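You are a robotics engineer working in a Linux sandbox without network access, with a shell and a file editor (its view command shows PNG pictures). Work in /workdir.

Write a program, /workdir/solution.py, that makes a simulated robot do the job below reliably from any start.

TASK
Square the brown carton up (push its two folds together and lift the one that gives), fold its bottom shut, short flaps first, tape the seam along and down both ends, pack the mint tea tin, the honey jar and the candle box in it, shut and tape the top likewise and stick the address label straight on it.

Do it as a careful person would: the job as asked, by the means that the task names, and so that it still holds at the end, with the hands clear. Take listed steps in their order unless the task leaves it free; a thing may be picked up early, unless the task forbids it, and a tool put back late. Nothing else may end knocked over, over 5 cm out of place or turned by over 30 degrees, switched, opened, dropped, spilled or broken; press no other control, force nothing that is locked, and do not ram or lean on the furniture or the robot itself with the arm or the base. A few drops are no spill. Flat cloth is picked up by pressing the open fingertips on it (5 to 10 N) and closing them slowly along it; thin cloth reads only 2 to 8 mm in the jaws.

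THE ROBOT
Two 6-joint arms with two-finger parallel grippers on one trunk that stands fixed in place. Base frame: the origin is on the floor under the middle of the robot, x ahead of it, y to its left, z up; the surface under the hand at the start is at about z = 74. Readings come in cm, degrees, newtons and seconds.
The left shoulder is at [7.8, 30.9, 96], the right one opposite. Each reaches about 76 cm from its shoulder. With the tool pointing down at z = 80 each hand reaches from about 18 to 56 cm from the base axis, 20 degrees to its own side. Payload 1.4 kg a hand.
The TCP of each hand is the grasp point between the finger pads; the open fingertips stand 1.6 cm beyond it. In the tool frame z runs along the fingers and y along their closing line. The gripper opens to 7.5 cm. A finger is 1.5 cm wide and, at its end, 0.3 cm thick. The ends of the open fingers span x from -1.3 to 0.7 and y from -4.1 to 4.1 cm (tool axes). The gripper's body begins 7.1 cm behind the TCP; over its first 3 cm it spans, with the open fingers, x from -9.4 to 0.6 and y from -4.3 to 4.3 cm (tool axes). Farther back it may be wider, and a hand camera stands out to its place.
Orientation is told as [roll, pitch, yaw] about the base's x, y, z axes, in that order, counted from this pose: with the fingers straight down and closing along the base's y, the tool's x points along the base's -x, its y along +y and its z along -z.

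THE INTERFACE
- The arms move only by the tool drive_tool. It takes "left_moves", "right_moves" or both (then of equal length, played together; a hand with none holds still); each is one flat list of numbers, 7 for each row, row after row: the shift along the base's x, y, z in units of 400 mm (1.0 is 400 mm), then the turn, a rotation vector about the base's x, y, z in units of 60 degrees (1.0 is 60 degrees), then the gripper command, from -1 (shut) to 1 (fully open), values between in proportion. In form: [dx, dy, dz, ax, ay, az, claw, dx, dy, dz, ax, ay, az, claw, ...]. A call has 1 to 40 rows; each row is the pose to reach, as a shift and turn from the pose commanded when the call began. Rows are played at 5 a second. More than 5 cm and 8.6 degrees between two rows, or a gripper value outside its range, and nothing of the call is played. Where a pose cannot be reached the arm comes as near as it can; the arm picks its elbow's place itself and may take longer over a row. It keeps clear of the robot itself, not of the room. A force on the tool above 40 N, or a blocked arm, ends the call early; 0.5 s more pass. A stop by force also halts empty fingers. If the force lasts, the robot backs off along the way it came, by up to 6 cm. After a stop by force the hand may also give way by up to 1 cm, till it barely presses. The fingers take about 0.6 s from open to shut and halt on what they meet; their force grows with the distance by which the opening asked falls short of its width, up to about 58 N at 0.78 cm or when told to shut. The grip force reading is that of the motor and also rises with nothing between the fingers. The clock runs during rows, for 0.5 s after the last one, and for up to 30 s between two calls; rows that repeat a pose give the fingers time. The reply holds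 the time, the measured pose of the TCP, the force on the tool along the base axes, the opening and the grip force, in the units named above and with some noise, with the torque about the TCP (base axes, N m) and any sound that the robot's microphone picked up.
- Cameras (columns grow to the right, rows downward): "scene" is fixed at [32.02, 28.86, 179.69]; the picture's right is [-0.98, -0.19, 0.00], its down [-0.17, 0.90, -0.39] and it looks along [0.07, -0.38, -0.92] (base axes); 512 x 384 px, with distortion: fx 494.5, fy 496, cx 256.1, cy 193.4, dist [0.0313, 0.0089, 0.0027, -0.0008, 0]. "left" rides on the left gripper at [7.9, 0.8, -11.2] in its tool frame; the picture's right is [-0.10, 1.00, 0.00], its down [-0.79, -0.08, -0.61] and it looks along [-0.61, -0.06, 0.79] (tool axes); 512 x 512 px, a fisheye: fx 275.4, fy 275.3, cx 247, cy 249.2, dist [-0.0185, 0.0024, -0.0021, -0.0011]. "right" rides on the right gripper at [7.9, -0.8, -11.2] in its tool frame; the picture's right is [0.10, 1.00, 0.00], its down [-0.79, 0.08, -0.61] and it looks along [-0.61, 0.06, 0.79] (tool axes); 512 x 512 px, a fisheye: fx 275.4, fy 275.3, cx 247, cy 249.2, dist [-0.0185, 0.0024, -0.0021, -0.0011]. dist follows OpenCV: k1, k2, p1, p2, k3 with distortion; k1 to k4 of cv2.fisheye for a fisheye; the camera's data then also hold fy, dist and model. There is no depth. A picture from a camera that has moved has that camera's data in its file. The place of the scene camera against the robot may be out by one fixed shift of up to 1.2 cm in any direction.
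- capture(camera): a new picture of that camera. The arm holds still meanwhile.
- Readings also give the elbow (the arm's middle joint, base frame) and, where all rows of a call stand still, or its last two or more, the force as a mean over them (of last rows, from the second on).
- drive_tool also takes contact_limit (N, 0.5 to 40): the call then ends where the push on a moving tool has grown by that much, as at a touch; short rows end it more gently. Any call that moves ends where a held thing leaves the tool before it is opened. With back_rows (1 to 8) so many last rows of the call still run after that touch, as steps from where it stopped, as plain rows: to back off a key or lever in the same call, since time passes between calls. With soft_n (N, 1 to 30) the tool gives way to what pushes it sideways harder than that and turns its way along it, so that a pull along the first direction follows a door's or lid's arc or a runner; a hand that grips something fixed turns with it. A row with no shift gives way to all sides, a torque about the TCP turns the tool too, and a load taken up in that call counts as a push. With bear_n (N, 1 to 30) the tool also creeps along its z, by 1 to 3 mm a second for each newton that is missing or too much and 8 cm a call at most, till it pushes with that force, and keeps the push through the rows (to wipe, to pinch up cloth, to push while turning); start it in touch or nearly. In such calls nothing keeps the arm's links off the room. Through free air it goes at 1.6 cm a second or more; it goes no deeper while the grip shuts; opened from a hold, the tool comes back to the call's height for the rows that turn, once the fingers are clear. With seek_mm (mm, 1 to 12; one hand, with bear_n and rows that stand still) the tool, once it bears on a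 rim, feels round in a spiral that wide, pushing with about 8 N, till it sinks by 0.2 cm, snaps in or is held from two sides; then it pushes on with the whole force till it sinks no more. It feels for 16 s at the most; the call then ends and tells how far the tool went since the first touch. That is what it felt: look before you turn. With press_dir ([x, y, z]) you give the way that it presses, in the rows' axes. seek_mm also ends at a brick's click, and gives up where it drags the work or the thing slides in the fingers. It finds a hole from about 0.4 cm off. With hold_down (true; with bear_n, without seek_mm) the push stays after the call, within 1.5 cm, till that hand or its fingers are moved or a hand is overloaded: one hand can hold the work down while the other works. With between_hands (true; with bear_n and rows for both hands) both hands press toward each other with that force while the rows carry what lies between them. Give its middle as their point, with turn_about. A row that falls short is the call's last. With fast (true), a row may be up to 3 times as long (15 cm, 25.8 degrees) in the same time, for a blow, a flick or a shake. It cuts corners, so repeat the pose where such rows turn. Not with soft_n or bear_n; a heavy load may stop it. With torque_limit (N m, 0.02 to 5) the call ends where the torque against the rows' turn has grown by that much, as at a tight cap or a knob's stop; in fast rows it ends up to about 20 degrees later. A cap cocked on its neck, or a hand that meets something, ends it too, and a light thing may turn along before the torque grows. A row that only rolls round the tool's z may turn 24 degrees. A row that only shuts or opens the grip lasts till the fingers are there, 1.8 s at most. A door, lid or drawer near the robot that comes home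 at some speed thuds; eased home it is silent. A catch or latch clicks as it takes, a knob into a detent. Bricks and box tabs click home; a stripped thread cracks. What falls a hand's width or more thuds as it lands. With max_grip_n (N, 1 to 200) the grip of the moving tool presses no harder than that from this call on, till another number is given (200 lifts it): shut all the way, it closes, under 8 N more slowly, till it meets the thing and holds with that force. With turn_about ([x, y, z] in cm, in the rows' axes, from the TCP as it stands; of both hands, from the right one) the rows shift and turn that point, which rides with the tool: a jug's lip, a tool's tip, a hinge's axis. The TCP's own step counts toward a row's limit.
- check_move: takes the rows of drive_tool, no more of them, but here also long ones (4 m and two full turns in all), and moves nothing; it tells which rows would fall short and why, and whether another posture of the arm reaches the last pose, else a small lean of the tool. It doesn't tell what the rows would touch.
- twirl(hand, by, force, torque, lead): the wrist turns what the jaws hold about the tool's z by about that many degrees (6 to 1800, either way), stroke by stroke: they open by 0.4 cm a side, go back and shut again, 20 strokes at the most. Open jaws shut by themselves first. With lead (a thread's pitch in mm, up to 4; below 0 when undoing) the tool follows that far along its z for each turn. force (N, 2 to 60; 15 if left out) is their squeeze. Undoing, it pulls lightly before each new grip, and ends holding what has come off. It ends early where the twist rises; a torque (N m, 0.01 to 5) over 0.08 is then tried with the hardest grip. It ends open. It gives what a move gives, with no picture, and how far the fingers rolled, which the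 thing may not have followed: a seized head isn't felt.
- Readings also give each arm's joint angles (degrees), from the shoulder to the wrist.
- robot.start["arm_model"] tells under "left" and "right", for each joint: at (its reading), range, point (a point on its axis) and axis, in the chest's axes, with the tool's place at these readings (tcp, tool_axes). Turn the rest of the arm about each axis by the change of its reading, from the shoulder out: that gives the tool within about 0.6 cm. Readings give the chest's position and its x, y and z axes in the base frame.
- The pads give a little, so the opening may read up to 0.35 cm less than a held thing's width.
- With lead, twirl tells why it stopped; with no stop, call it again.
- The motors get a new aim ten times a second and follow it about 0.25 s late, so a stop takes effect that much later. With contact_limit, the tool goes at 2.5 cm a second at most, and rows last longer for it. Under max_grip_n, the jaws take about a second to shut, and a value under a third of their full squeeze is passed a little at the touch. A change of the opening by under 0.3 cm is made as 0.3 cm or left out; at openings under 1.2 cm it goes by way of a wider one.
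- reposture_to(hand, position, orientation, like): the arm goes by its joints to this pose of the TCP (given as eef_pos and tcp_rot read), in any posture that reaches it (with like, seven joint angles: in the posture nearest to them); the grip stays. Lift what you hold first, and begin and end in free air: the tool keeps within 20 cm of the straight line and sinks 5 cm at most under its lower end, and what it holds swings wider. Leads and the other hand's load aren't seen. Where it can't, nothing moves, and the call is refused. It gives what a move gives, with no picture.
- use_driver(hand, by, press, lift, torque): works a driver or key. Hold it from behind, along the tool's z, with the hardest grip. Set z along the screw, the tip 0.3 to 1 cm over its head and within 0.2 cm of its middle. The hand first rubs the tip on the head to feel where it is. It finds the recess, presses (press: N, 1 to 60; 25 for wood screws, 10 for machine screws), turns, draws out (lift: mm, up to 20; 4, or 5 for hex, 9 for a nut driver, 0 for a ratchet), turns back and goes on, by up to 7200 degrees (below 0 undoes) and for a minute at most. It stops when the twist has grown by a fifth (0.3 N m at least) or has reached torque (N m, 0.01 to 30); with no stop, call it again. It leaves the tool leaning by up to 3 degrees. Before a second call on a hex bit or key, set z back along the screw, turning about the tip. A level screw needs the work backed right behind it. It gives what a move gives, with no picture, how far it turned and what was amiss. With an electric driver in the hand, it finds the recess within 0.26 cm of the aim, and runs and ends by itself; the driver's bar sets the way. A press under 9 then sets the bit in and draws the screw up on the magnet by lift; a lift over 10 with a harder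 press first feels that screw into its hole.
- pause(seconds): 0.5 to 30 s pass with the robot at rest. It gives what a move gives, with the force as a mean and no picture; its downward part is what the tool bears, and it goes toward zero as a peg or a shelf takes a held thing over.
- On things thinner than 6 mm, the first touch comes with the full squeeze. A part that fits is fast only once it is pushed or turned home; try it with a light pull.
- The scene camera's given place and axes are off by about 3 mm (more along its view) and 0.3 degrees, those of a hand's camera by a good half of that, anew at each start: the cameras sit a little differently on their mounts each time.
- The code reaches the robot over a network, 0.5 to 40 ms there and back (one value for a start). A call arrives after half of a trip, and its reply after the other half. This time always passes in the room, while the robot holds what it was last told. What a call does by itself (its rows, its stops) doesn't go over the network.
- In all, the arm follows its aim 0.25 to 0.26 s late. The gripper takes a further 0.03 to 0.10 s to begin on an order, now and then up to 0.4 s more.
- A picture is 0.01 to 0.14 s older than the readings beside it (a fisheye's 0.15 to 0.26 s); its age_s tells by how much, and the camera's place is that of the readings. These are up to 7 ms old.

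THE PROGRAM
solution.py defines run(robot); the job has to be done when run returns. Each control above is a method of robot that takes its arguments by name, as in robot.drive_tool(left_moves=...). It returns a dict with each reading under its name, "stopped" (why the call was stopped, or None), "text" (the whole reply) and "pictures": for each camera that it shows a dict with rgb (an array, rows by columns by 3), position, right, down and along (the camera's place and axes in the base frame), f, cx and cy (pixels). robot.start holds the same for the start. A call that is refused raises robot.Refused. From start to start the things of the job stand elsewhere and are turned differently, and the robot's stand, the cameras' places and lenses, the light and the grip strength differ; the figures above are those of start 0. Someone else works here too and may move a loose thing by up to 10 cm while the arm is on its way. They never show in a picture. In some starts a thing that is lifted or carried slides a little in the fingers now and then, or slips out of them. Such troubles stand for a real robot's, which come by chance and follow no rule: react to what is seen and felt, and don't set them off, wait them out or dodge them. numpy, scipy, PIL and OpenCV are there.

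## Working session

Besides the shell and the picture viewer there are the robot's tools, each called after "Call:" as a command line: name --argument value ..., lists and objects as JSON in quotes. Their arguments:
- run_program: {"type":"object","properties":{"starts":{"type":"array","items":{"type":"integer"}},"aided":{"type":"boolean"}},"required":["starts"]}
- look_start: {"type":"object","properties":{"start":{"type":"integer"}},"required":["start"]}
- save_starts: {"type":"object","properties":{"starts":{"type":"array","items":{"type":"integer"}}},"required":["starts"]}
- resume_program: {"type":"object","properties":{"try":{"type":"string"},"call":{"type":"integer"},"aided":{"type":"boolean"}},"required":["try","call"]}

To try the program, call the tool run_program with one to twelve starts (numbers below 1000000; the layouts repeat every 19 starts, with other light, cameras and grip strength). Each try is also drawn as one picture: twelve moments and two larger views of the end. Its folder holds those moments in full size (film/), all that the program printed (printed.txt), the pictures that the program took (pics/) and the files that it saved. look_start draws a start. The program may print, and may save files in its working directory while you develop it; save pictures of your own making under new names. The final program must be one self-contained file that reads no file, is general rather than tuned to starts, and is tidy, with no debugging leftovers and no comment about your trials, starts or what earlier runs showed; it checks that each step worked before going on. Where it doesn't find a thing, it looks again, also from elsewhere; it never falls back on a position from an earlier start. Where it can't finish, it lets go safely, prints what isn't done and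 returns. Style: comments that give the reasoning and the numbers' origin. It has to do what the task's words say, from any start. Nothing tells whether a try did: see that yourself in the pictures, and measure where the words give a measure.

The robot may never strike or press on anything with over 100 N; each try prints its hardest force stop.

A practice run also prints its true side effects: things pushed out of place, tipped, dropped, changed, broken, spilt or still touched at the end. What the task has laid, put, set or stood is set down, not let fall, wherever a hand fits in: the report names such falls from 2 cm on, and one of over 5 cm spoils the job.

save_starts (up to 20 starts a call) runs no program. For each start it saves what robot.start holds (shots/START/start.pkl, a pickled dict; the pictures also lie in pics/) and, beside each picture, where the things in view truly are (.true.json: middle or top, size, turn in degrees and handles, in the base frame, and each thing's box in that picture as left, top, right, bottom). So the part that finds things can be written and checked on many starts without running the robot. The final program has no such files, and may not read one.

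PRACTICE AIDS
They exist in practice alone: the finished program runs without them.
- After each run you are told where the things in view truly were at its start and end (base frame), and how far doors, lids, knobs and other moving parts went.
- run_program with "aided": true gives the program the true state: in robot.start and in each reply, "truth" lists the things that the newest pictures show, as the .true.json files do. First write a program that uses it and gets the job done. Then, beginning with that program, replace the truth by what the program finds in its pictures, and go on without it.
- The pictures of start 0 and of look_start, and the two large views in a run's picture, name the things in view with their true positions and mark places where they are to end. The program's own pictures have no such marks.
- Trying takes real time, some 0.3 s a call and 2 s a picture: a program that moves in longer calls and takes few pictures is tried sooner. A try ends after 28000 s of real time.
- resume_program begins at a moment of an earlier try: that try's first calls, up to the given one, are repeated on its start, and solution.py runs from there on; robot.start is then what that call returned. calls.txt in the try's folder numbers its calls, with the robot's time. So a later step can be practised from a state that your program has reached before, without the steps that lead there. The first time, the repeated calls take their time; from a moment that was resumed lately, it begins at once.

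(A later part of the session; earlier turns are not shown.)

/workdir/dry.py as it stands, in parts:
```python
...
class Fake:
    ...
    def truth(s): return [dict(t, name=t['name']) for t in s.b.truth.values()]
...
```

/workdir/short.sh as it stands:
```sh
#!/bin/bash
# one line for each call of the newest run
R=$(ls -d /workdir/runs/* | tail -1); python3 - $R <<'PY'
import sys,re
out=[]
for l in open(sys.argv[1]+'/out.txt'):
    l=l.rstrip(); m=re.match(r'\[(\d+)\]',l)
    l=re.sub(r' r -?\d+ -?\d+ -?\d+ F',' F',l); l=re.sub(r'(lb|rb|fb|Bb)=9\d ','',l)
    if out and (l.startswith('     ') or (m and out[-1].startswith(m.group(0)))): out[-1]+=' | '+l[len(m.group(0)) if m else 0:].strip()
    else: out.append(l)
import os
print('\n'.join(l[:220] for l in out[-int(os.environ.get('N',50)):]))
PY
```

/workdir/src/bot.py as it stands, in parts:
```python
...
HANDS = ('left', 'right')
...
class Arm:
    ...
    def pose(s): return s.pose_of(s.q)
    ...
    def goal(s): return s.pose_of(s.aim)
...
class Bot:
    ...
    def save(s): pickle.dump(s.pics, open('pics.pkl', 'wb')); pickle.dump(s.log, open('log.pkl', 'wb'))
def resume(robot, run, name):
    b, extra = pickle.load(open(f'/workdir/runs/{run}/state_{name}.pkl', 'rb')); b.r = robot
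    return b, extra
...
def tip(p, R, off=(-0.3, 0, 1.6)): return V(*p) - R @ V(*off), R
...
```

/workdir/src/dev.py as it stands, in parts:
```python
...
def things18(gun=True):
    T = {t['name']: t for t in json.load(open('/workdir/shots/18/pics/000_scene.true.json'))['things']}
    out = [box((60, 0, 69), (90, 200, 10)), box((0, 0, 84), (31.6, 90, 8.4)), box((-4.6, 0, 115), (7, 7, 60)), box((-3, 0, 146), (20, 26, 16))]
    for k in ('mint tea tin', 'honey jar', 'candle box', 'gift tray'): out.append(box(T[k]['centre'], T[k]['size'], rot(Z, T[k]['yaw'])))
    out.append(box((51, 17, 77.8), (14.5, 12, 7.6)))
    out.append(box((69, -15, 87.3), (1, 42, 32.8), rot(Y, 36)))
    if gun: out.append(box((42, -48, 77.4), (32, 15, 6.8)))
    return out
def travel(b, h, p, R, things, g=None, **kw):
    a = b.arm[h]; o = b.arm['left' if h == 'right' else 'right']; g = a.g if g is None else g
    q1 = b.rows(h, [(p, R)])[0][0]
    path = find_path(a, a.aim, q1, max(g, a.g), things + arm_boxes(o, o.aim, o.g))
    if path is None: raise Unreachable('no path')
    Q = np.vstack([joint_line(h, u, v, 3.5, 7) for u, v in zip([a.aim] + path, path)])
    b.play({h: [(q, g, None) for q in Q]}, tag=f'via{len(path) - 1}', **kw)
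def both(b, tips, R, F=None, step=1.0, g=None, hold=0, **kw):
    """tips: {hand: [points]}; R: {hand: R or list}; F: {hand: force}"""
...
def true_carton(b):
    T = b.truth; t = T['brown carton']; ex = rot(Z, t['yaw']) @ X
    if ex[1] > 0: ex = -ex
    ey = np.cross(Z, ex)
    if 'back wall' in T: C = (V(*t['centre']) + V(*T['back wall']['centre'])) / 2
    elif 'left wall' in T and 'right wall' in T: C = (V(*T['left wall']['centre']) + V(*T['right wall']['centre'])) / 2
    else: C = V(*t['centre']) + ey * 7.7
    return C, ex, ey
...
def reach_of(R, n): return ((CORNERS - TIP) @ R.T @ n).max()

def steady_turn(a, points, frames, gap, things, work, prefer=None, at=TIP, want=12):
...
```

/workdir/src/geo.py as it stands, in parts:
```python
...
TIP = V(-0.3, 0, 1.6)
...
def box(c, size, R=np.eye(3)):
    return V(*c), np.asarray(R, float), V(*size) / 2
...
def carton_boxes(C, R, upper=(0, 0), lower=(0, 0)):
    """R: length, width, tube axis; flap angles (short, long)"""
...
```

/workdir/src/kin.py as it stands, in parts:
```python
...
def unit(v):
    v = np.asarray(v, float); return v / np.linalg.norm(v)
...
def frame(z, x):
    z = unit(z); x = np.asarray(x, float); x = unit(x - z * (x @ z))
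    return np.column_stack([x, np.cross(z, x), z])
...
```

```bash
cd /workdir && cat > src/exp.py <<'EOF'
from dev import *
def run(robot):
    b, e = resume(robot, '047_start18', 'taped')
    try:
        T = things18(True); h = 'left'; a = b.arm[h]; sg = 1
        travel(b, 'right', V(35, -45, 100), R_DOWN, T + carton_boxes(*(lambda C, ex, ey: (C, np.column_stack([ex, ey, Z])))(*true_carton(b)), (90, 90)))
        for tilt, roll, g in ((10, 0, 0), (25, 0, 0), (25, 90, 0), (25, -90, 0), (45, 0, 0), (45, 90, 0), (45, -45, 0), (25, 0, 3), (45, 0, 3), (25, 90, 3)):
            C, ex, ey = true_carton(b); K = carton_boxes(C, np.column_stack([ex, ey, Z]), (90, 90))
            P = C - ex * 6 - ey * 4.5 + Z * 5.1; out = unit((P - V(6, 30, 0)) * V(1, 1, 0))
            z = out * math.sin(math.radians(tilt)) - Z * math.cos(math.radians(tilt)); R = frame(z, out + Z) @ rot(Z, roll)
            cs = np.array([(x, y, 1.6) for x in (-1.0, 0.4) for y in (-0.3 - g / 2, 0.3 + g / 2)]); low = -((cs - TIP) @ R.T)[:, 2].min()
            P = P + Z * low
            travel(b, h, *tip(P + Z * 2.5, R), T + K, g=g)
            for Q, F in ((P + Z, 0), (P, 2), (P, 6)): both(b, {h: [Q]}, {h: R}, {h: -Z * F}, step=0.4)
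            C0 = true_carton(b)[0]; p0 = a.pose[0]
            both(b, {h: [P + ex * 3 * sg]}, {h: R}, {h: -Z * 6}, step=0.4)
            print('TEST', tilt, roll, g, 'n', (R.T @ -Z).round(2), 'hand %.1f carton %.1f' % ((a.pose[0] - p0) @ ex, (true_carton(b)[0] - C0) @ ex), 'ez %.1f' % (a.pose[0] - a.goal[0])[2], a.force)
            both(b, {h: [P + ex * 3 * sg + Z * 3]}, {h: R}); sg = -sg
    finally: b.save()
EOF
python3 dry.py | cut -c1-150
```

```text
Traceback (most recent call last):
  File "/workdir/src/exp.py", line 13, in run
    travel(b, h, *tip(P + Z * 2.5, R), T + K, g=g)
    ~~~~~~^^^^^^^^^^^^^^^^^^^^^^^^^^^^^^^^^^^^^^^^
  File "/workdir/src/dev.py", line 14, in travel
    q1 = b.rows(h, [(p, R)])[0][0]
  File "/workdir/src/bot.py", line 106, in rows
    if m < 0: raise Unreachable(f'{h} cannot reach {p} {to_rpy(R)} q={q}')
bot.Unreachable: left cannot reach [ 33.11 -12.11  95.75] [  0.    10.   122.77] q=[  57.48   30.36   73.24   63.74   88.86 -176.47]
```

```bash
cd /workdir && sed -i 's/R = frame(z, out + Z) @ rot(Z, roll)/R = frame(z, -out - Z) @ rot(Z, roll)/; s/((10, 0, 0), (25, 0, 0)/((18, 0, 0), (28, 0, 0)/; s/(25, /(28, /g' src/exp.py && python3 dry.py | cut -c1-150
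```

```text
TEST 18 0 0 n [ 0.31 -0.    0.95] hand 3.0 carton 0.0 ez -3.2 [ 2.4 -2.6  2.4]
Traceback (most recent call last):
  File "/workdir/src/exp.py", line 18, in run
    both(b, {h: [P + ex * 3 * sg + Z * 3]}, {h: R}); sg = -sg
    ~~~~^^^^^^^^^^^^^^^^^^^^^^^^^^^^^^^^^^^^^^^^^^^
  File "/workdir/src/dev.py", line 27, in both
    rows[h] += b.rows(h, interp(prev[h], v[h], n=n), g, f); prev[h] = v[h]
  File "/workdir/src/bot.py", line 106, in rows
    if m < 0: raise Unreachable(f'{h} cannot reach {p} {to_rpy(R)} q={q}')
bot.Unreachable: left cannot reach [ 34.6  -13.74  94.15] [  0.   -18.   -57.23] q=[56.99 55.36 31.07 72.92 88.75  3.06]
```

```bash
cd /workdir && sed -i 's/P = C - ex \* 6 - ey \* 4.5/P = C - ex * 8 - ey * 4.5/; s/ex \* 3 \* sg/ex * 2.5 * sg/g; s/sg = 1$/sg = -1/; s/(18, 0, 0)/(20, 0, 0)/' src/exp.py && python3 dry.py | cut -c1-150
```

```text
TEST 20 0 0 n [ 0.34 -0.    0.94] hand -2.3 carton 0.0 ez -1.4 [ 2.4 -2.6  2.4]
TEST 28 0 0 n [0.47 0.   0.88] hand 2.8 carton 0.0 ez -3.2 [ 2.4 -2.6  2.4]
TEST 28 90 0 n [ 0.   -0.47  0.88] hand -2.3 carton 0.0 ez -2.4 [ 2.4 -2.6  2.4]
TEST 28 -90 0 n [0.   0.47 0.88] hand 2.8 carton 0.0 ez -3.6 [ 2.4 -2.6  2.4]
TEST 45 0 0 n [0.71 0.   0.71] hand -2.2 carton 0.0 ez -2.8 [ 2.4 -2.6  2.4]
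TEST 45 90 0 n [ 0.   -0.71  0.71] hand 2.9 carton 0.0 ez -4.6 [ 2.4 -2.6  2.4]
TEST 45 -45 0 n [0.5  0.5  0.71] hand -2.2 carton 0.0 ez -3.0 [ 2.4 -2.6  2.4]
TEST 28 0 3 n [0.47 0.   0.88] hand 2.8 carton 0.0 ez -3.2 [ 2.4 -2.6  2.4]
TEST 45 0 3 n [0.71 0.   0.71] hand -2.2 carton 0.0 ez -2.8 [ 2.4 -2.6  2.4]
TEST 28 90 3 n [ 0.   -0.47  0.88] hand 2.9 carton 0.0 ez -3.7 [ 2.4 -2.6  2.4]
DRY OK
```

Call:
resume_program --try "047_start18" --call 171 --aided true

```text
start 18: the program ran to its end; ended at 481 s after 61 calls; force stops 0; side effects: none; picture: runs/058_start18/film.png
truly, at the start (base frame, cm): brown carton middle [40.7, -8.1, 74.2], turned -85.0 degrees; mint tea tin middle [31.5, 24.4, 78.0], turned -90.0 degrees; brown carton inside top [36.5, -8.5, 81.8], turned -85.0 degrees; honey jar middle [31.5, 17.0, 77.8], turned -90.0 degrees; candle box middle [31.5, 9.6, 77.1], turned 0.0 degrees; address label middle [49.4, 17.0, 81.5], turned -90.0 degrees; brown carton front bottom flap middle [32.1, -8.8, 74.2], turned to 0.0 degrees (shut 90.0, open 0.0); brown carton left bottom flap middle [32.2, -5.3, 74.8], turned to 0.0 degrees (shut 90.0, open 0.0); brown carton left wall middle [40.4, -4.6, 74.8], turned to 2.0 degrees (shut 90.0, open 0.0); brown carton back bottom flap middle [33.3, -23.8, 75.1], turned to 0.0 degrees (shut 90.0, open 0.0); brown carton back wall middle [41.9, -23.1, 75.1], turned to 178.0 degrees (shut 90.0, open 0.0); brown carton left top flap middle [48.7, -4.0, 74.8], turned to 0.0 degrees (shut 90.0, open 0.0); brown carton front top flap middle [49.3, -7.4, 74.2], turned to 0.0 degrees (shut 90.0, open 0.0); brown carton back top flap middle [50.5, -22.4, 75.1], turned to 0.0 degrees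 (shut 90.0, open 0.0); gift tray middle [31.5, 17.0, 74.7], turned -90.0 degrees; leaflet middle [69.0, -15.0, 87.3], turned -90.0 degrees
truly, at the end (base frame, cm): brown carton middle [38.9, -24.3, 86.4], turned -48.0 degrees; mint tea tin middle [31.5, 24.4, 78.0], turned -90.0 degrees; brown carton inside top [44.6, -19.1, 90.6], turned -48.0 degrees; honey jar middle [31.5, 17.0, 77.8], turned -90.0 degrees; candle box middle [31.5, 9.6, 77.1], turned 0.0 degrees; address label middle [49.4, 17.0, 81.5], turned -90.0 degrees; brown carton left bottom flap middle [39.8, -14.0, 90.3], turned to 98.5 degrees (shut 90.0, open 0.0); brown carton front bottom flap middle [41.8, -21.7, 91.2], turned to 90.4 degrees (shut 90.0, open 0.0); brown carton left wall middle [37.4, -11.0, 86.4], turned to 87.5 degrees (shut 90.0, open 0.0); brown carton back bottom flap middle [47.9, -17.0, 91.2], turned to 90.4 degrees (shut 90.0, open 0.0); brown carton right bottom flap middle [49.9, -24.8, 90.5], turned to 94.2 degrees (shut 90.0, open 0.0); brown carton back wall middle [50.8, -14.5, 86.4], turned to 92.5 degrees (shut 90.0, open 0.0); brown carton left top flap middle [37.4, -11.1, 78.2], turned to 1.2 degrees (shut 90.0, open 0.0); brown carton front top flap middle [39.0, -24.2, 77.8], turned to 0.8 degrees (shut 90.0, open 0.0); brown carton right wall middle [52.3, -27.7, 86.4], turned to 87.5 degrees (shut 90.0, open 0.0); brown carton back top flap middle [50.8, -14.5, 77.8], turned to 0.2 degrees (shut 90.0, open 0.0)
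truly, parts that move: brown carton front bottom flap turns from 90 (shut) to 0 (open) degrees: 0 at the start, 0 to 90.4 on the way, 90.4 at the end; brown carton left bottom flap turns from 90 (shut) to 0 (open) degrees: 0 at the start, 0 to 99 on the way, 98.5 at the end; brown carton left wall turns from 90 (shut) to 0 (open) degrees: 2 at the start, 2 to 87.5 on the way, 87.5 at the end; brown carton back bottom flap turns from 90 (shut) to 0 (open) degrees: 0 at the start, 0 to 90.4 on the way, 90.4 at the end; brown carton back wall turns from 90 (shut) to 0 (open) degrees: 178 at the start, 92.5 to 178 on the way, 92.5 at the end; brown carton left top flap turns from 90 (shut) to 0 (open) degrees: 0 at the start, 0 to 1.3 on the way, 1.2 at the end; brown carton front top flap turns from 90 (shut) to 0 (open) degrees: 0 at the start, 0 to 1.6 on the way, 0.8 at the end; brown carton back top flap turns from 90 (shut) to 0 (open) degrees: 0 at the start, -0.5 to 0.2 on the way, 0.2 at the end
wall 73
```

```bash
cd /workdir && N=100 ./short.sh | grep -E "TEST|!!|rror"
```

```text
TEST 20 0 0 n [ 0.34 -0.    0.94] hand -1.7 carton -1.1 ez 0.1 [ 3.8 -4.7  7.1]
TEST 28 0 0 n [0.47 0.   0.88] hand 1.4 carton 1.3 ez -0.1 [-5.   7.   6.3]
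TEST 28 90 0 n [ 0.   -0.47  0.88] hand -1.6 carton -1.1 ez -0.1 [ 2.6 -4.1  5. ]
TEST 28 -90 0 n [0.   0.47 0.88] hand 2.1 carton 2.0 ez -0.4 [-4.2  5.3  5.7]
TEST 45 0 0 n [ 0.71 -0.    0.71] hand -3.6 carton 0.0 ez -1.5 [ 2.  -1.2  1.4]
TEST 45 90 0 n [ 0.   -0.71  0.71] hand 2.4 carton 2.3 ez -0.3 [-3.4  5.   6.6]
TEST 45 -45 0 n [0.5  0.5  0.71] hand -2.2 carton -1.6 ez -0.1 [ 2.8 -4.2  4.9]
TEST 28 0 3 n [0.47 0.   0.88] hand 1.7 carton 1.5 ez -0.1 [-6.1  7.5  5.6]
TEST 45 0 3 n [0.71 0.   0.71] hand -2.5 carton 0.0 ez -0.3 [ 3.6 -3.6  2.1]
TEST 28 90 3 n [ 0.   -0.47  0.88] hand 1.5 carton 1.3 ez -0.3 [-5.5  7.   6.5]
```

```bash
cd /workdir && cat > src/exp.py <<'EOF'
from dev import *
def run(robot):
    b, e = resume(robot, '048_start18', 'upright')
    try:
        T = things18(True); h = 'left'; a = b.arm[h]; sg = -1
        def pose():
            t = b.truth['brown carton']; ex = rot(Z, t['yaw']) @ X; return V(*t['centre']), ex, np.cross(Z, ex)
        for tilt, roll, u, v in ((28, 0, -6, 0), (28, 90, -6, 0), (28, 0, -6, -6), (28, 90, -6, -6), (45, 90, -6, 3), (20, 0, -6, 3)):
            C, ex, ey = pose(); K = [box(C - ey * 3.5 - Z * 7.7, (23, 17.5, 15.8), np.column_stack([ex, ey, Z]))]
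            P = C + ex * u + ey * v + Z * 0.2; out = unit((P - V(6, 30, 0)) * V(1, 1, 0)); g = 0
            z = out * math.sin(math.radians(tilt)) - Z * math.cos(math.radians(tilt)); R = frame(z, -out - Z) @ rot(Z, roll)
            P = P + Z * reach_of(R, -Z)
            travel(b, h, *tip(P + Z * 2.5, R), T + K, g=g)
            for Q, F in ((P + Z, 0), (P, 2), (P, 5)): both(b, {h: [Q]}, {h: R}, {h: -Z * F}, step=0.4)
            C0 = pose()[0]; p0 = a.pose[0]
            both(b, {h: [P + ex * 2.5 * sg]}, {h: R}, {h: -Z * 5}, step=0.4)
            print('TEST', tilt, roll, v, 'hand %.1f carton %.1f' % ((a.pose[0] - p0) @ ex, (pose()[0] - C0) @ ex), 'ez %.1f' % (a.pose[0] - a.goal[0])[2], a.force)
            both(b, {h: [P + ex * 2.5 * sg + Z * 3]}, {h: R}); sg = -sg
    finally: b.save()
EOF
python3 dry.py | tail -3
```

```text
TEST 20 0 3 hand 2.5 carton 0.0 ez -2.9 [ 2.3 -2.  -4.9]
DRY OK
```

Call:
resume_program --try "048_start18" --call 192 --aided true

```text
start 18: the program ran to its end; ended at 469 s after 34 calls; force stops 0; side effects: parcel is still touched; picture: runs/059_start18/film.png
truly, at the start (base frame, cm): brown carton middle [40.7, -8.1, 74.2], turned -85.0 degrees; mint tea tin middle [31.5, 24.4, 78.0], turned -90.0 degrees; brown carton inside top [36.5, -8.5, 81.8], turned -85.0 degrees; honey jar middle [31.5, 17.0, 77.8], turned -90.0 degrees; candle box middle [31.5, 9.6, 77.1], turned 0.0 degrees; address label middle [49.4, 17.0, 81.5], turned -90.0 degrees; brown carton front bottom flap middle [32.1, -8.8, 74.2], turned to 0.0 degrees (shut 90.0, open 0.0); brown carton left bottom flap middle [32.2, -5.3, 74.8], turned to 0.0 degrees (shut 90.0, open 0.0); brown carton left wall middle [40.4, -4.6, 74.8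], turned to 2.0 degrees (shut 90.0, open 0.0); brown carton back bottom flap middle [33.3, -23.8, 75.1], turned to 0.0 degrees (shut 90.0, open 0.0); brown carton back wall middle [41.9, -23.1, 75.1], turned to 178.0 degrees (shut 90.0, open 0.0); brown carton left top flap middle [48.7, -4.0, 74.8], turned to 0.0 degrees (shut 90.0, open 0.0); brown carton front top flap middle [49.3, -7.4, 74.2], turned to 0.0 degrees (shut 90.0, open 0.0); brown carton back top flap middle [50.5, -22.4, 75.1], turned to 0.0 degrees (shut 90.0, open 0.0); gift tray middle [31.5, 17.0, 74.7], turned -90.0 degrees; leaflet middle [69.0, -15.0, 87.3], turned -90.0 degrees
truly, at the end (base frame, cm): brown carton middle [40.5, -15.3, 89.5], turned -84.0 degrees; brown carton inside top [44.7, -14.8, 81.9], turned -84.0 degrees; honey jar middle [31.5, 17.0, 77.8], turned -90.0 degrees; candle box middle [31.5, 9.6, 77.1], turned 0.0 degrees; address label middle [49.4, 17.0, 81.5], turned -90.0 degrees; brown carton right bottom flap middle [45.5, -22.5, 81.7], turned to 93.5 degrees (shut 90.0, open 0.0); brown carton right wall middle [41.7, -26.7, 81.8], turned to 87.5 degrees (shut 90.0, open 0.0); brown carton front bottom flap middle [45.3, -14.8, 85.7], turned to 90.3 degrees (shut 90.0, open 0.0); brown carton left bottom flap middle [43.6, -7.8, 82.0], turned to 97.4 degrees (shut 90.0, open 0.0); brown carton left wall middle [39.3, -4.5, 81.8], turned to 87.5 degrees (shut 90.0, open 0.0); brown carton back bottom flap middle [45.3, -15.4, 78.0], turned to 90.3 degrees (shut 90.0, open 0.0); brown carton front top flap middle [31.9, -16.2, 89.4], turned to 1.6 degrees (shut 90.0, open 0.0); brown carton left top flap middle [31.1, -5.4, 81.8], turned to 0.2 degrees (shut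 90.0, open 0.0); brown carton back wall middle [40.6, -15.9, 74.2], turned to 92.5 degrees (shut 90.0, open 0.0); brown carton right top flap middle [33.5, -27.5, 81.9], turned to 1.3 degrees (shut 90.0, open 0.0); leaflet middle [69.0, -15.0, 87.3], turned -90.0 degrees
truly, parts that move: brown carton front bottom flap turns from 90 (shut) to 0 (open) degrees: 0 at the start, 0 to 90.4 on the way, 90.3 at the end; brown carton left bottom flap turns from 90 (shut) to 0 (open) degrees: 0 at the start, 0 to 99 on the way, 97.4 at the end; brown carton left wall turns from 90 (shut) to 0 (open) degrees: 2 at the start, 2 to 87.5 on the way, 87.5 at the end; brown carton back bottom flap turns from 90 (shut) to 0 (open) degrees: 0 at the start, 0 to 90.4 on the way, 90.3 at the end; brown carton back wall turns from 90 (shut) to 0 (open) degrees: 178 at the start, 92.5 to 178 on the way, 92.5 at the end; brown carton left top flap turns from 90 (shut) to 0 (open) degrees: 0 at the start, -1 to 1.3 on the way, 0.2 at the end; brown carton front top flap turns from 90 (shut) to 0 (open) degrees: 0 at the start, 0 to 5.5 on the way, 1.6 at the end; brown carton back top flap turns from 90 (shut) to 0 (open) degrees: 0 at the start, 0 to 6.4 on the way, 1 at the end
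EXC
wall 56
```

```bash
cd /workdir && N=100 ./short.sh | grep -E "TEST|!!|rror"
```

```text
TEST 28 0 0 hand -1.3 carton -1.0 ez 0.2 [ 2.2 -6.1  4.9]
TEST 28 90 0 hand 1.8 carton 1.7 ez -0.2 [-2.9  6.   5.2]
TEST 28 0 -6 hand -1.3 carton -1.1 ez 0.1 [ 0.6 -5.2  4.4]
TEST 28 90 -6 hand 1.6 carton 1.4 ez -0.1 [-2.6  6.7  7. ]
TEST 45 90 3 hand -1.5 carton 0.1 ez -0.2 [ 1.9 -4.5  2.7]
```

```bash
cd /workdir && cat > src/exp.py <<'EOF'
from dev import *
def run(robot):
    b, e = resume(robot, '055_start18', 'c2')
    try:
        C, ex, ey = true_carton(b); T = things18(True); Rc = np.column_stack([ex, ey, Z]); R = {h: b.arm[h].goal[1] for h in HANDS}; v, w = 0, -2.3
        def go(F, up=0, out=0, step=0.7, g=0): both(b, {h: [C - ex * SIDE[h] * (11.6 + out) + Z * (up + w) + ey * v] for h in HANDS}, R, {h: ex * SIDE[h] * F for h in HANDS}, step=step, g=g)
        go(0, 0, 3); C, ex, ey = true_carton(b); Rc = np.column_stack([ex, ey, Z])
        for h in HANDS:
            P = [C - ex * SIDE[h] * 11.4 - Z * w + ey * v for w, v in ((6.3, 0), (2, 0), (6.3, -3))]
            s, r, m, c = steady_turn(b.arm[h], P, [Rc] * 3, 0, T, [[box(C, (22.8, 30, 32), Rc)]] * 3, lambda Rs: -3 * (np.degrees(np.arccos(Rs[:, 0, 2] * SIDE[h])) / 45) ** 2)
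            R[h] = Rc @ r; print(h, r[:, 2], r[:, 0], m, c)
            travel(b, h, *tip(P[0] - ex * SIDE[h] * 2.2, R[h]), T + carton_boxes(C, Rc, (90, 90)))
        for v1, w1, F in ((0, -6.0, 6), (-3, -6.0, 6), (0, -4.8, 8), (0, -3.5, 8)):
            go(0, 0, 1.8); C, ex, ey = true_carton(b); v, w = v1, w1; C[2] = 86.4
            go(0, 0, 1.8); go(0, 0, 0.2, 0.3); go(F); out = []
            for up in (1, 2, 3, 4):
                go(F, up); T = b.truth; out.append([T[k]['centre'][2] if k in T else 0 for k in ('left wall', 'right wall')] + [T['brown carton']['tilt'] if 'brown carton' in T else 0])
            print('TEST', v1, w1, F, out); go(F, 0)
    finally: b.save()
EOF
python3 dry.py | cut -c1-100 | grep -v TEST
```

```text
left [ 0.84  0.08 -0.54] [-0.02 -0.99 -0.16] 35.1657055417554 1.928074550628662
right [-0.89  0.22 -0.4 ] [-0.25 -0.97  0.04] 11.392289539778233 2.000588893890381
DRY OK
```

Call:
resume_program --try "055_start18" --call 179 --aided true

```text
start 18: the program ran to its end; ended at 418 s after 13 calls; force stops 0; side effects: none; picture: runs/060_start18/film.png
truly, at the start (base frame, cm): brown carton middle [40.7, -8.1, 74.2], turned -85.0 degrees; mint tea tin middle [31.5, 24.4, 78.0], turned -90.0 degrees; brown carton inside top [36.5, -8.5, 81.8], turned -85.0 degrees; honey jar middle [31.5, 17.0, 77.8], turned -90.0 degrees; candle box middle [31.5, 9.6, 77.1], turned 0.0 degrees; address label middle [49.4, 17.0, 81.5], turned -90.0 degrees; brown carton front bottom flap middle [32.1, -8.8, 74.2], turned to 0.0 degrees (shut 90.0, open 0.0); brown carton left bottom flap middle [32.2, -5.3, 74.8], turned to 0.0 degrees (shut 90.0, open 0.0); brown carton left wall middle [40.4, -4.6, 74.8], turned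 to 2.0 degrees (shut 90.0, open 0.0); brown carton back bottom flap middle [33.3, -23.8, 75.1], turned to 0.0 degrees (shut 90.0, open 0.0); brown carton back wall middle [41.9, -23.1, 75.1], turned to 178.0 degrees (shut 90.0, open 0.0); brown carton left top flap middle [48.7, -4.0, 74.8], turned to 0.0 degrees (shut 90.0, open 0.0); brown carton front top flap middle [49.3, -7.4, 74.2], turned to 0.0 degrees (shut 90.0, open 0.0); brown carton back top flap middle [50.5, -22.4, 75.1], turned to 0.0 degrees (shut 90.0, open 0.0); gift tray middle [31.5, 17.0, 74.7], turned -90.0 degrees; leaflet middle [69.0, -15.0, 87.3], turned -90.0 degrees
truly, at the end (base frame, cm): brown carton middle [54.1, -11.2, 89.5], turned -91.0 degrees; mint tea tin middle [31.5, 24.4, 78.0], turned -90.0 degrees; brown carton inside top [58.3, -11.3, 81.9], turned -91.0 degrees; honey jar middle [31.5, 17.0, 77.8], turned -90.0 degrees; candle box middle [31.5, 9.6, 77.1], turned 0.0 degrees; address label middle [49.4, 17.0, 81.5], turned -90.0 degrees; brown carton right top flap middle [45.5, -22.5, 81.9], turned to 0.8 degrees (shut 90.0, open 0.0); brown carton left top flap middle [46.1, -0.2, 81.8], turned to 1.0 degrees (shut 90.0, open 0.0); brown carton right wall middle [53.8, -22.7, 81.8], turned to 87.4 degrees (shut 90.0, open 0.0); brown carton back top flap middle [45.4, -11.7, 74.3], turned to 1.3 degrees (shut 90.0, open 0.0); brown carton front top flap middle [45.4, -11.0, 89.4], turned to 1.2 degrees (shut 90.0, open 0.0); brown carton left wall middle [54.3, -0.4, 81.8], turned to 87.4 degrees (shut 90.0, open 0.0); gift tray middle [31.5, 17.0, 74.7], turned -90.0 degrees; red tape gun middle [41.9, -50.5, 76.9], turned 46.0 degrees; brown carton left bottom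 flap middle [58.2, -4.3, 82.0], turned to 97.4 degrees (shut 90.0, open 0.0); brown carton back wall middle [54.0, -11.9, 74.2], turned to 92.6 degrees (shut 90.0, open 0.0)
truly, parts that move: brown carton front bottom flap turns from 90 (shut) to 0 (open) degrees: 0 at the start, 0 to 90.4 on the way, 90.4 at the end; brown carton left bottom flap turns from 90 (shut) to 0 (open) degrees: 0 at the start, 0 to 99 on the way, 97.4 at the end; brown carton left wall turns from 90 (shut) to 0 (open) degrees: 2 at the start, 2 to 87.5 on the way, 87.4 at the end; brown carton back bottom flap turns from 90 (shut) to 0 (open) degrees: 0 at the start, 0 to 90.4 on the way, 90.4 at the end; brown carton back wall turns from 90 (shut) to 0 (open) degrees: 178 at the start, 92.5 to 178 on the way, 92.6 at the end; brown carton left top flap turns from 90 (shut) to 0 (open) degrees: 0 at the start, 0 to 3.9 on the way, 1 at the end; brown carton front top flap turns from 90 (shut) to 0 (open) degrees: 0 at the start, 0 to 1.3 on the way, 1.2 at the end; brown carton back top flap turns from 90 (shut) to 0 (open) degrees: 0 at the start, -0.5 to 1.3 on the way, 1.3 at the end
EXC
wall 19
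```

```bash
cd /workdir && N=100 ./short.sh | grep -B1 -E "TEST|!!|rror"
```

```text
[190]  l 36.8 -1.7 85.2 e 0.7 -1.8 2.4 F -0 1 -5 | r 42.6 -27.0 85.1 e -0.6 1.3 0.6 F 0 -1 -2 | th=87 [54.1, -11.2, 89.5] -91.0 180
TEST 0 -6.0 6 [[87.0, 87.0, 94], [87.7, 87.7, 102], [88.6, 88.6, 129], [81.8, 81.8, 180]]
```

```bash
cd /workdir && ls && wc -l src/*.py && cat solution.py && cat src/exp.py && cat runs/060_start18/out.txt
```

```text
cal.py
dry.py
fitf.py
fitm.py
last.sh
lay.py
mont.py
over.py
pics
runs
short.sh
shots
solution.py
src
start0
t.py
v
zoom.py
   29 src/base0.py
  155 src/bot.py
   46 src/cam.py
  184 src/dev.py
   19 src/exp.py
  141 src/geo.py
   75 src/kin.py
   70 src/kin_old.py
  719 total
import sys; sys.path.insert(0, '/workdir/src')
def run(robot):
    import exp, time, contextlib, traceback
    t = time.time()
    with open('out.txt', 'w', buffering=1) as f, contextlib.redirect_stdout(f):
        try: exp.run(robot)
        except Exception: traceback.print_exc(file=f); sys.stderr.write('EXC\n')
    print('wall', round(time.time() - t))
from dev import *
def run(robot):
    b, e = resume(robot, '055_start18', 'c2')
    try:
        C, ex, ey = true_carton(b); T = things18(True); Rc = np.column_stack([ex, ey, Z]); R = {h: b.arm[h].goal[1] for h in HANDS}; v, w = 0, -2.3
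        def go(F, up=0, out=0, step=0.7, g=0): both(b, {h: [C - ex * SIDE[h] * (11.6 + out) + Z * (up + w) + ey * v] for h in HANDS}, R, {h: ex * SIDE[h] * F for h in HANDS}, step=step, g=g)
        go(0, 0, 3); C, ex, ey = true_carton(b); Rc = np.column_stack([ex, ey, Z])
        for h in HANDS:
            P = [C - ex * SIDE[h] * 11.4 - Z * w + ey * v for w, v in ((6.3, 0), (2, 0), (6.3, -3))]
            s, r, m, c = steady_turn(b.arm[h], P, [Rc] * 3, 0, T, [[box(C, (22.8, 30, 32), Rc)]] * 3, lambda Rs: -3 * (np.degrees(np.arccos(Rs[:, 0, 2] * SIDE[h])) / 45) ** 2)
            R[h] = Rc @ r; print(h, r[:, 2], r[:, 0], m, c)
            travel(b, h, *tip(P[0] - ex * SIDE[h] * 2.2, R[h]), T + carton_boxes(C, Rc, (90, 90)))
        for v1, w1, F in ((0, -6.0, 6), (-3, -6.0, 6), (0, -4.8, 8), (0, -3.5, 8)):
            go(0, 0, 1.8); C, ex, ey = true_carton(b); v, w = v1, w1; C[2] = 86.4
            go(0, 0, 1.8); go(0, 0, 0.2, 0.3); go(F); out = []
            for up in (1, 2, 3, 4):
                go(F, up); T = b.truth; out.append([T[k]['centre'][2] if k in T else 0 for k in ('left wall', 'right wall')] + [T['brown carton']['tilt'] if 'brown carton' in T else 0])
            print('TEST', v1, w1, F, out); go(F, 0)
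    finally: b.save()
[180]  l 36.3 1.4 84.7 e 0.1 0.3 -0.3 r 0 0 1 F 2 -3 -4
[180]  r 42.7 -29.7 84.6 e 0.1 -0.0 -0.1 r -0 0 0 F -2 4 2
     rb=95 lb=99 fb=90 Bb=90 th=88 [32.3, -16.0, 86.4] -75.0 90
left [ 0.86 -0.   -0.52] [-0.08  0.99 -0.14] 16.28018530022797 1.923907709121704
[181] via0 l 36.3 0.2 80.9 e -0.2 0.0 -0.2 r -0 1 0 F -2 3 2
right [-0.88  0.22 -0.41] [-0.26 -0.97  0.02] 11.09450561505821 2.0506695747375487
[182] via0 r 43.1 -28.9 80.8 e 0.5 -0.2 -0.5 r -0 -1 -1 F -4 2 1
[183]  l 36.3 0.0 84.9 e 0.1 -0.0 0.0 r 0 -0 0 F 0 1 -4
[183]  r 43.0 -28.8 84.8 e -0.2 -0.1 -0.2 r 0 1 0 F 2 -2 -2
     lb=99 rb=95 fb=90 Bb=90 th=88 [32.3, -16.0, 86.4] -75.0 90
[184]  l 36.3 0.0 81.2 e -0.1 0.1 -0.2 r 1 1 0 F -2 2 3
[184]  r 43.0 -28.8 81.1 e -0.2 -0.0 -0.2 r -0 1 0 F 0 -0 2
     lb=99 rb=95 fb=90 th=88 [32.3, -16.0, 86.4] -75.0 90
[185]  l 36.7 -1.5 81.2 e -0.0 0.1 -0.0 r -0 -0 0 F -1 3 2
[185]  r 42.6 -27.2 81.1 e -0.1 -0.1 -0.3 r -0 0 -0 F 4 -4 -3
     lb=99 rb=95 fb=90 th=88 [32.3, -15.8, 86.4] -76.0 90
[186]  l 36.8 -1.7 81.2 e 0.1 -0.0 0.2 r -0 -1 -0 F -2 7 2
[186]  r 42.6 -27.0 81.1 e -0.3 0.1 -0.2 r 0 1 0 F 3 -8 -3
     lb=99 rb=95 fb=90 rt=4 lt=3 th=88 [32.3, -15.2, 86.4] -80.0 90
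[187]  l 36.8 -1.7 82.2 e 0.2 0.0 0.1 r -0 -1 0 F 1 5 -5
[187]  r 42.6 -27.0 82.1 e -0.5 0.1 -0.2 r 0 1 0 F 2 -6 -3
     lb=99 rb=95 fb=90 rt=5 lt=3 th=88 [33.0, -15.0, 87.6] -80.0 94
[188]  l 36.8 -1.7 83.2 e 0.3 0.0 0.0 r -0 -1 0 F 1 5 -4
[188]  r 42.6 -27.0 83.1 e -0.5 0.1 -0.2 r 0 1 0 F 2 -7 -2
     lb=99 rb=95 fb=90 rt=5 lt=3 th=88 [34.0, -14.9, 89.3] -79.0 102
[189]  l 36.8 -1.7 84.2 e 0.4 -0.3 0.4 r -1 -1 0 F 0 2 -4
[189]  r 42.6 -27.0 84.1 e -0.5 0.4 0.0 r 1 2 0 F 0 -3 -3
     lb=99 rb=95 fb=90 lt=4 rt=5 th=88 [42.5, -13.6, 93.5] -81.0 129
[190]  l 36.8 -1.7 85.2 e 0.7 -1.8 2.4 r -4 -4 -2 F -0 1 -5
[190]  r 42.6 -27.0 85.1 e -0.6 1.3 0.6 r 2 3 0 F 0 -1 -2
     rb=94 lb=97 fb=90 th=87 [54.1, -11.2, 89.5] -91.0 180
TEST 0 -6.0 6 [[87.0, 87.0, 94], [87.7, 87.7, 102], [88.6, 88.6, 129], [81.8, 81.8, 180]]
[191]  l 36.8 -1.7 81.2 e 0.5 -1.7 2.2 r -3 -3 -2 F -2 2 2
[191]  r 42.6 -27.0 81.1 e -0.9 1.4 0.7 r 2 4 0 F -2 -0 3
     rb=94 lb=97 fb=90 th=87 [54.1, -11.2, 89.5] -91.0 180
[192]  l 36.3 0.0 81.2 e 0.4 -0.2 0.3 r -1 -1 0 F 1 -2 -4
[192]  r 43.0 -28.8 81.1 e -0.0 0.1 -0.2 r -0 0 -0 F -2 4 2
     rb=94 lb=97 th=87 [54.1, -11.2, 89.5] -91.0 180
Traceback (most recent call last):
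  File "solution.py", line 6, in run
    try: exp.run(robot)
         ~~~~~~~^^^^^^^
  File "/workdir/src/exp.py", line 15, in run
    go(0, 0, 1.8); go(0, 0, 0.2, 0.3); go(F); out = []
    ~~^^^^^^^^^^^
  File "/workdir/src/exp.py", line 6, in go
    def go(F, up=0, out=0, step=0.7, g=0): both(b, {h: [C - ex * SIDE[h] * (11.6 + out) + Z * (up + w) + ey * v] for h in HANDS}, R, {h: ex * SIDE[h] * F for h in HANDS}, step=step, g=g)
                                           ~~~~^^^^^^^^^^^^^^^^^^^^^^^^^^^^^^^^^^^^^^^^^^^^^^^^^^^^^^^^^^^^^^^^^^^^^^^^^^^^^^^^^^^^^^^^^^^^^^^^^^^^^^^^^^^^^^^^^^^^^^^^^^^^^^^^^^^^^^^^^^^
  File "/workdir/src/dev.py", line 27, in both
    rows[h] += b.rows(h, interp(prev[h], v[h], n=n), g, f); prev[h] = v[h]
               ~~~~~~^^^^^^^^^^^^^^^^^^^^^^^^^^^^^^^^^^^^^
  File "/workdir/src/bot.py", line 106, in rows
    if m < 0: raise Unreachable(f'{h} cannot reach {p} {to_rpy(R)} q={q}')
              ^^^^^^^^^^^^^^^^^^^^^^^^^^^^^^^^^^^^^^^^^^^^^^^^^^^^^^^^^^^^
bot.Unreachable: left cannot reach [51.21  3.32 81.18] [  58.53   -8.09 -160.09] q=[  20.38   41.32  115.54  -23.36   44.59 -113.32]
```

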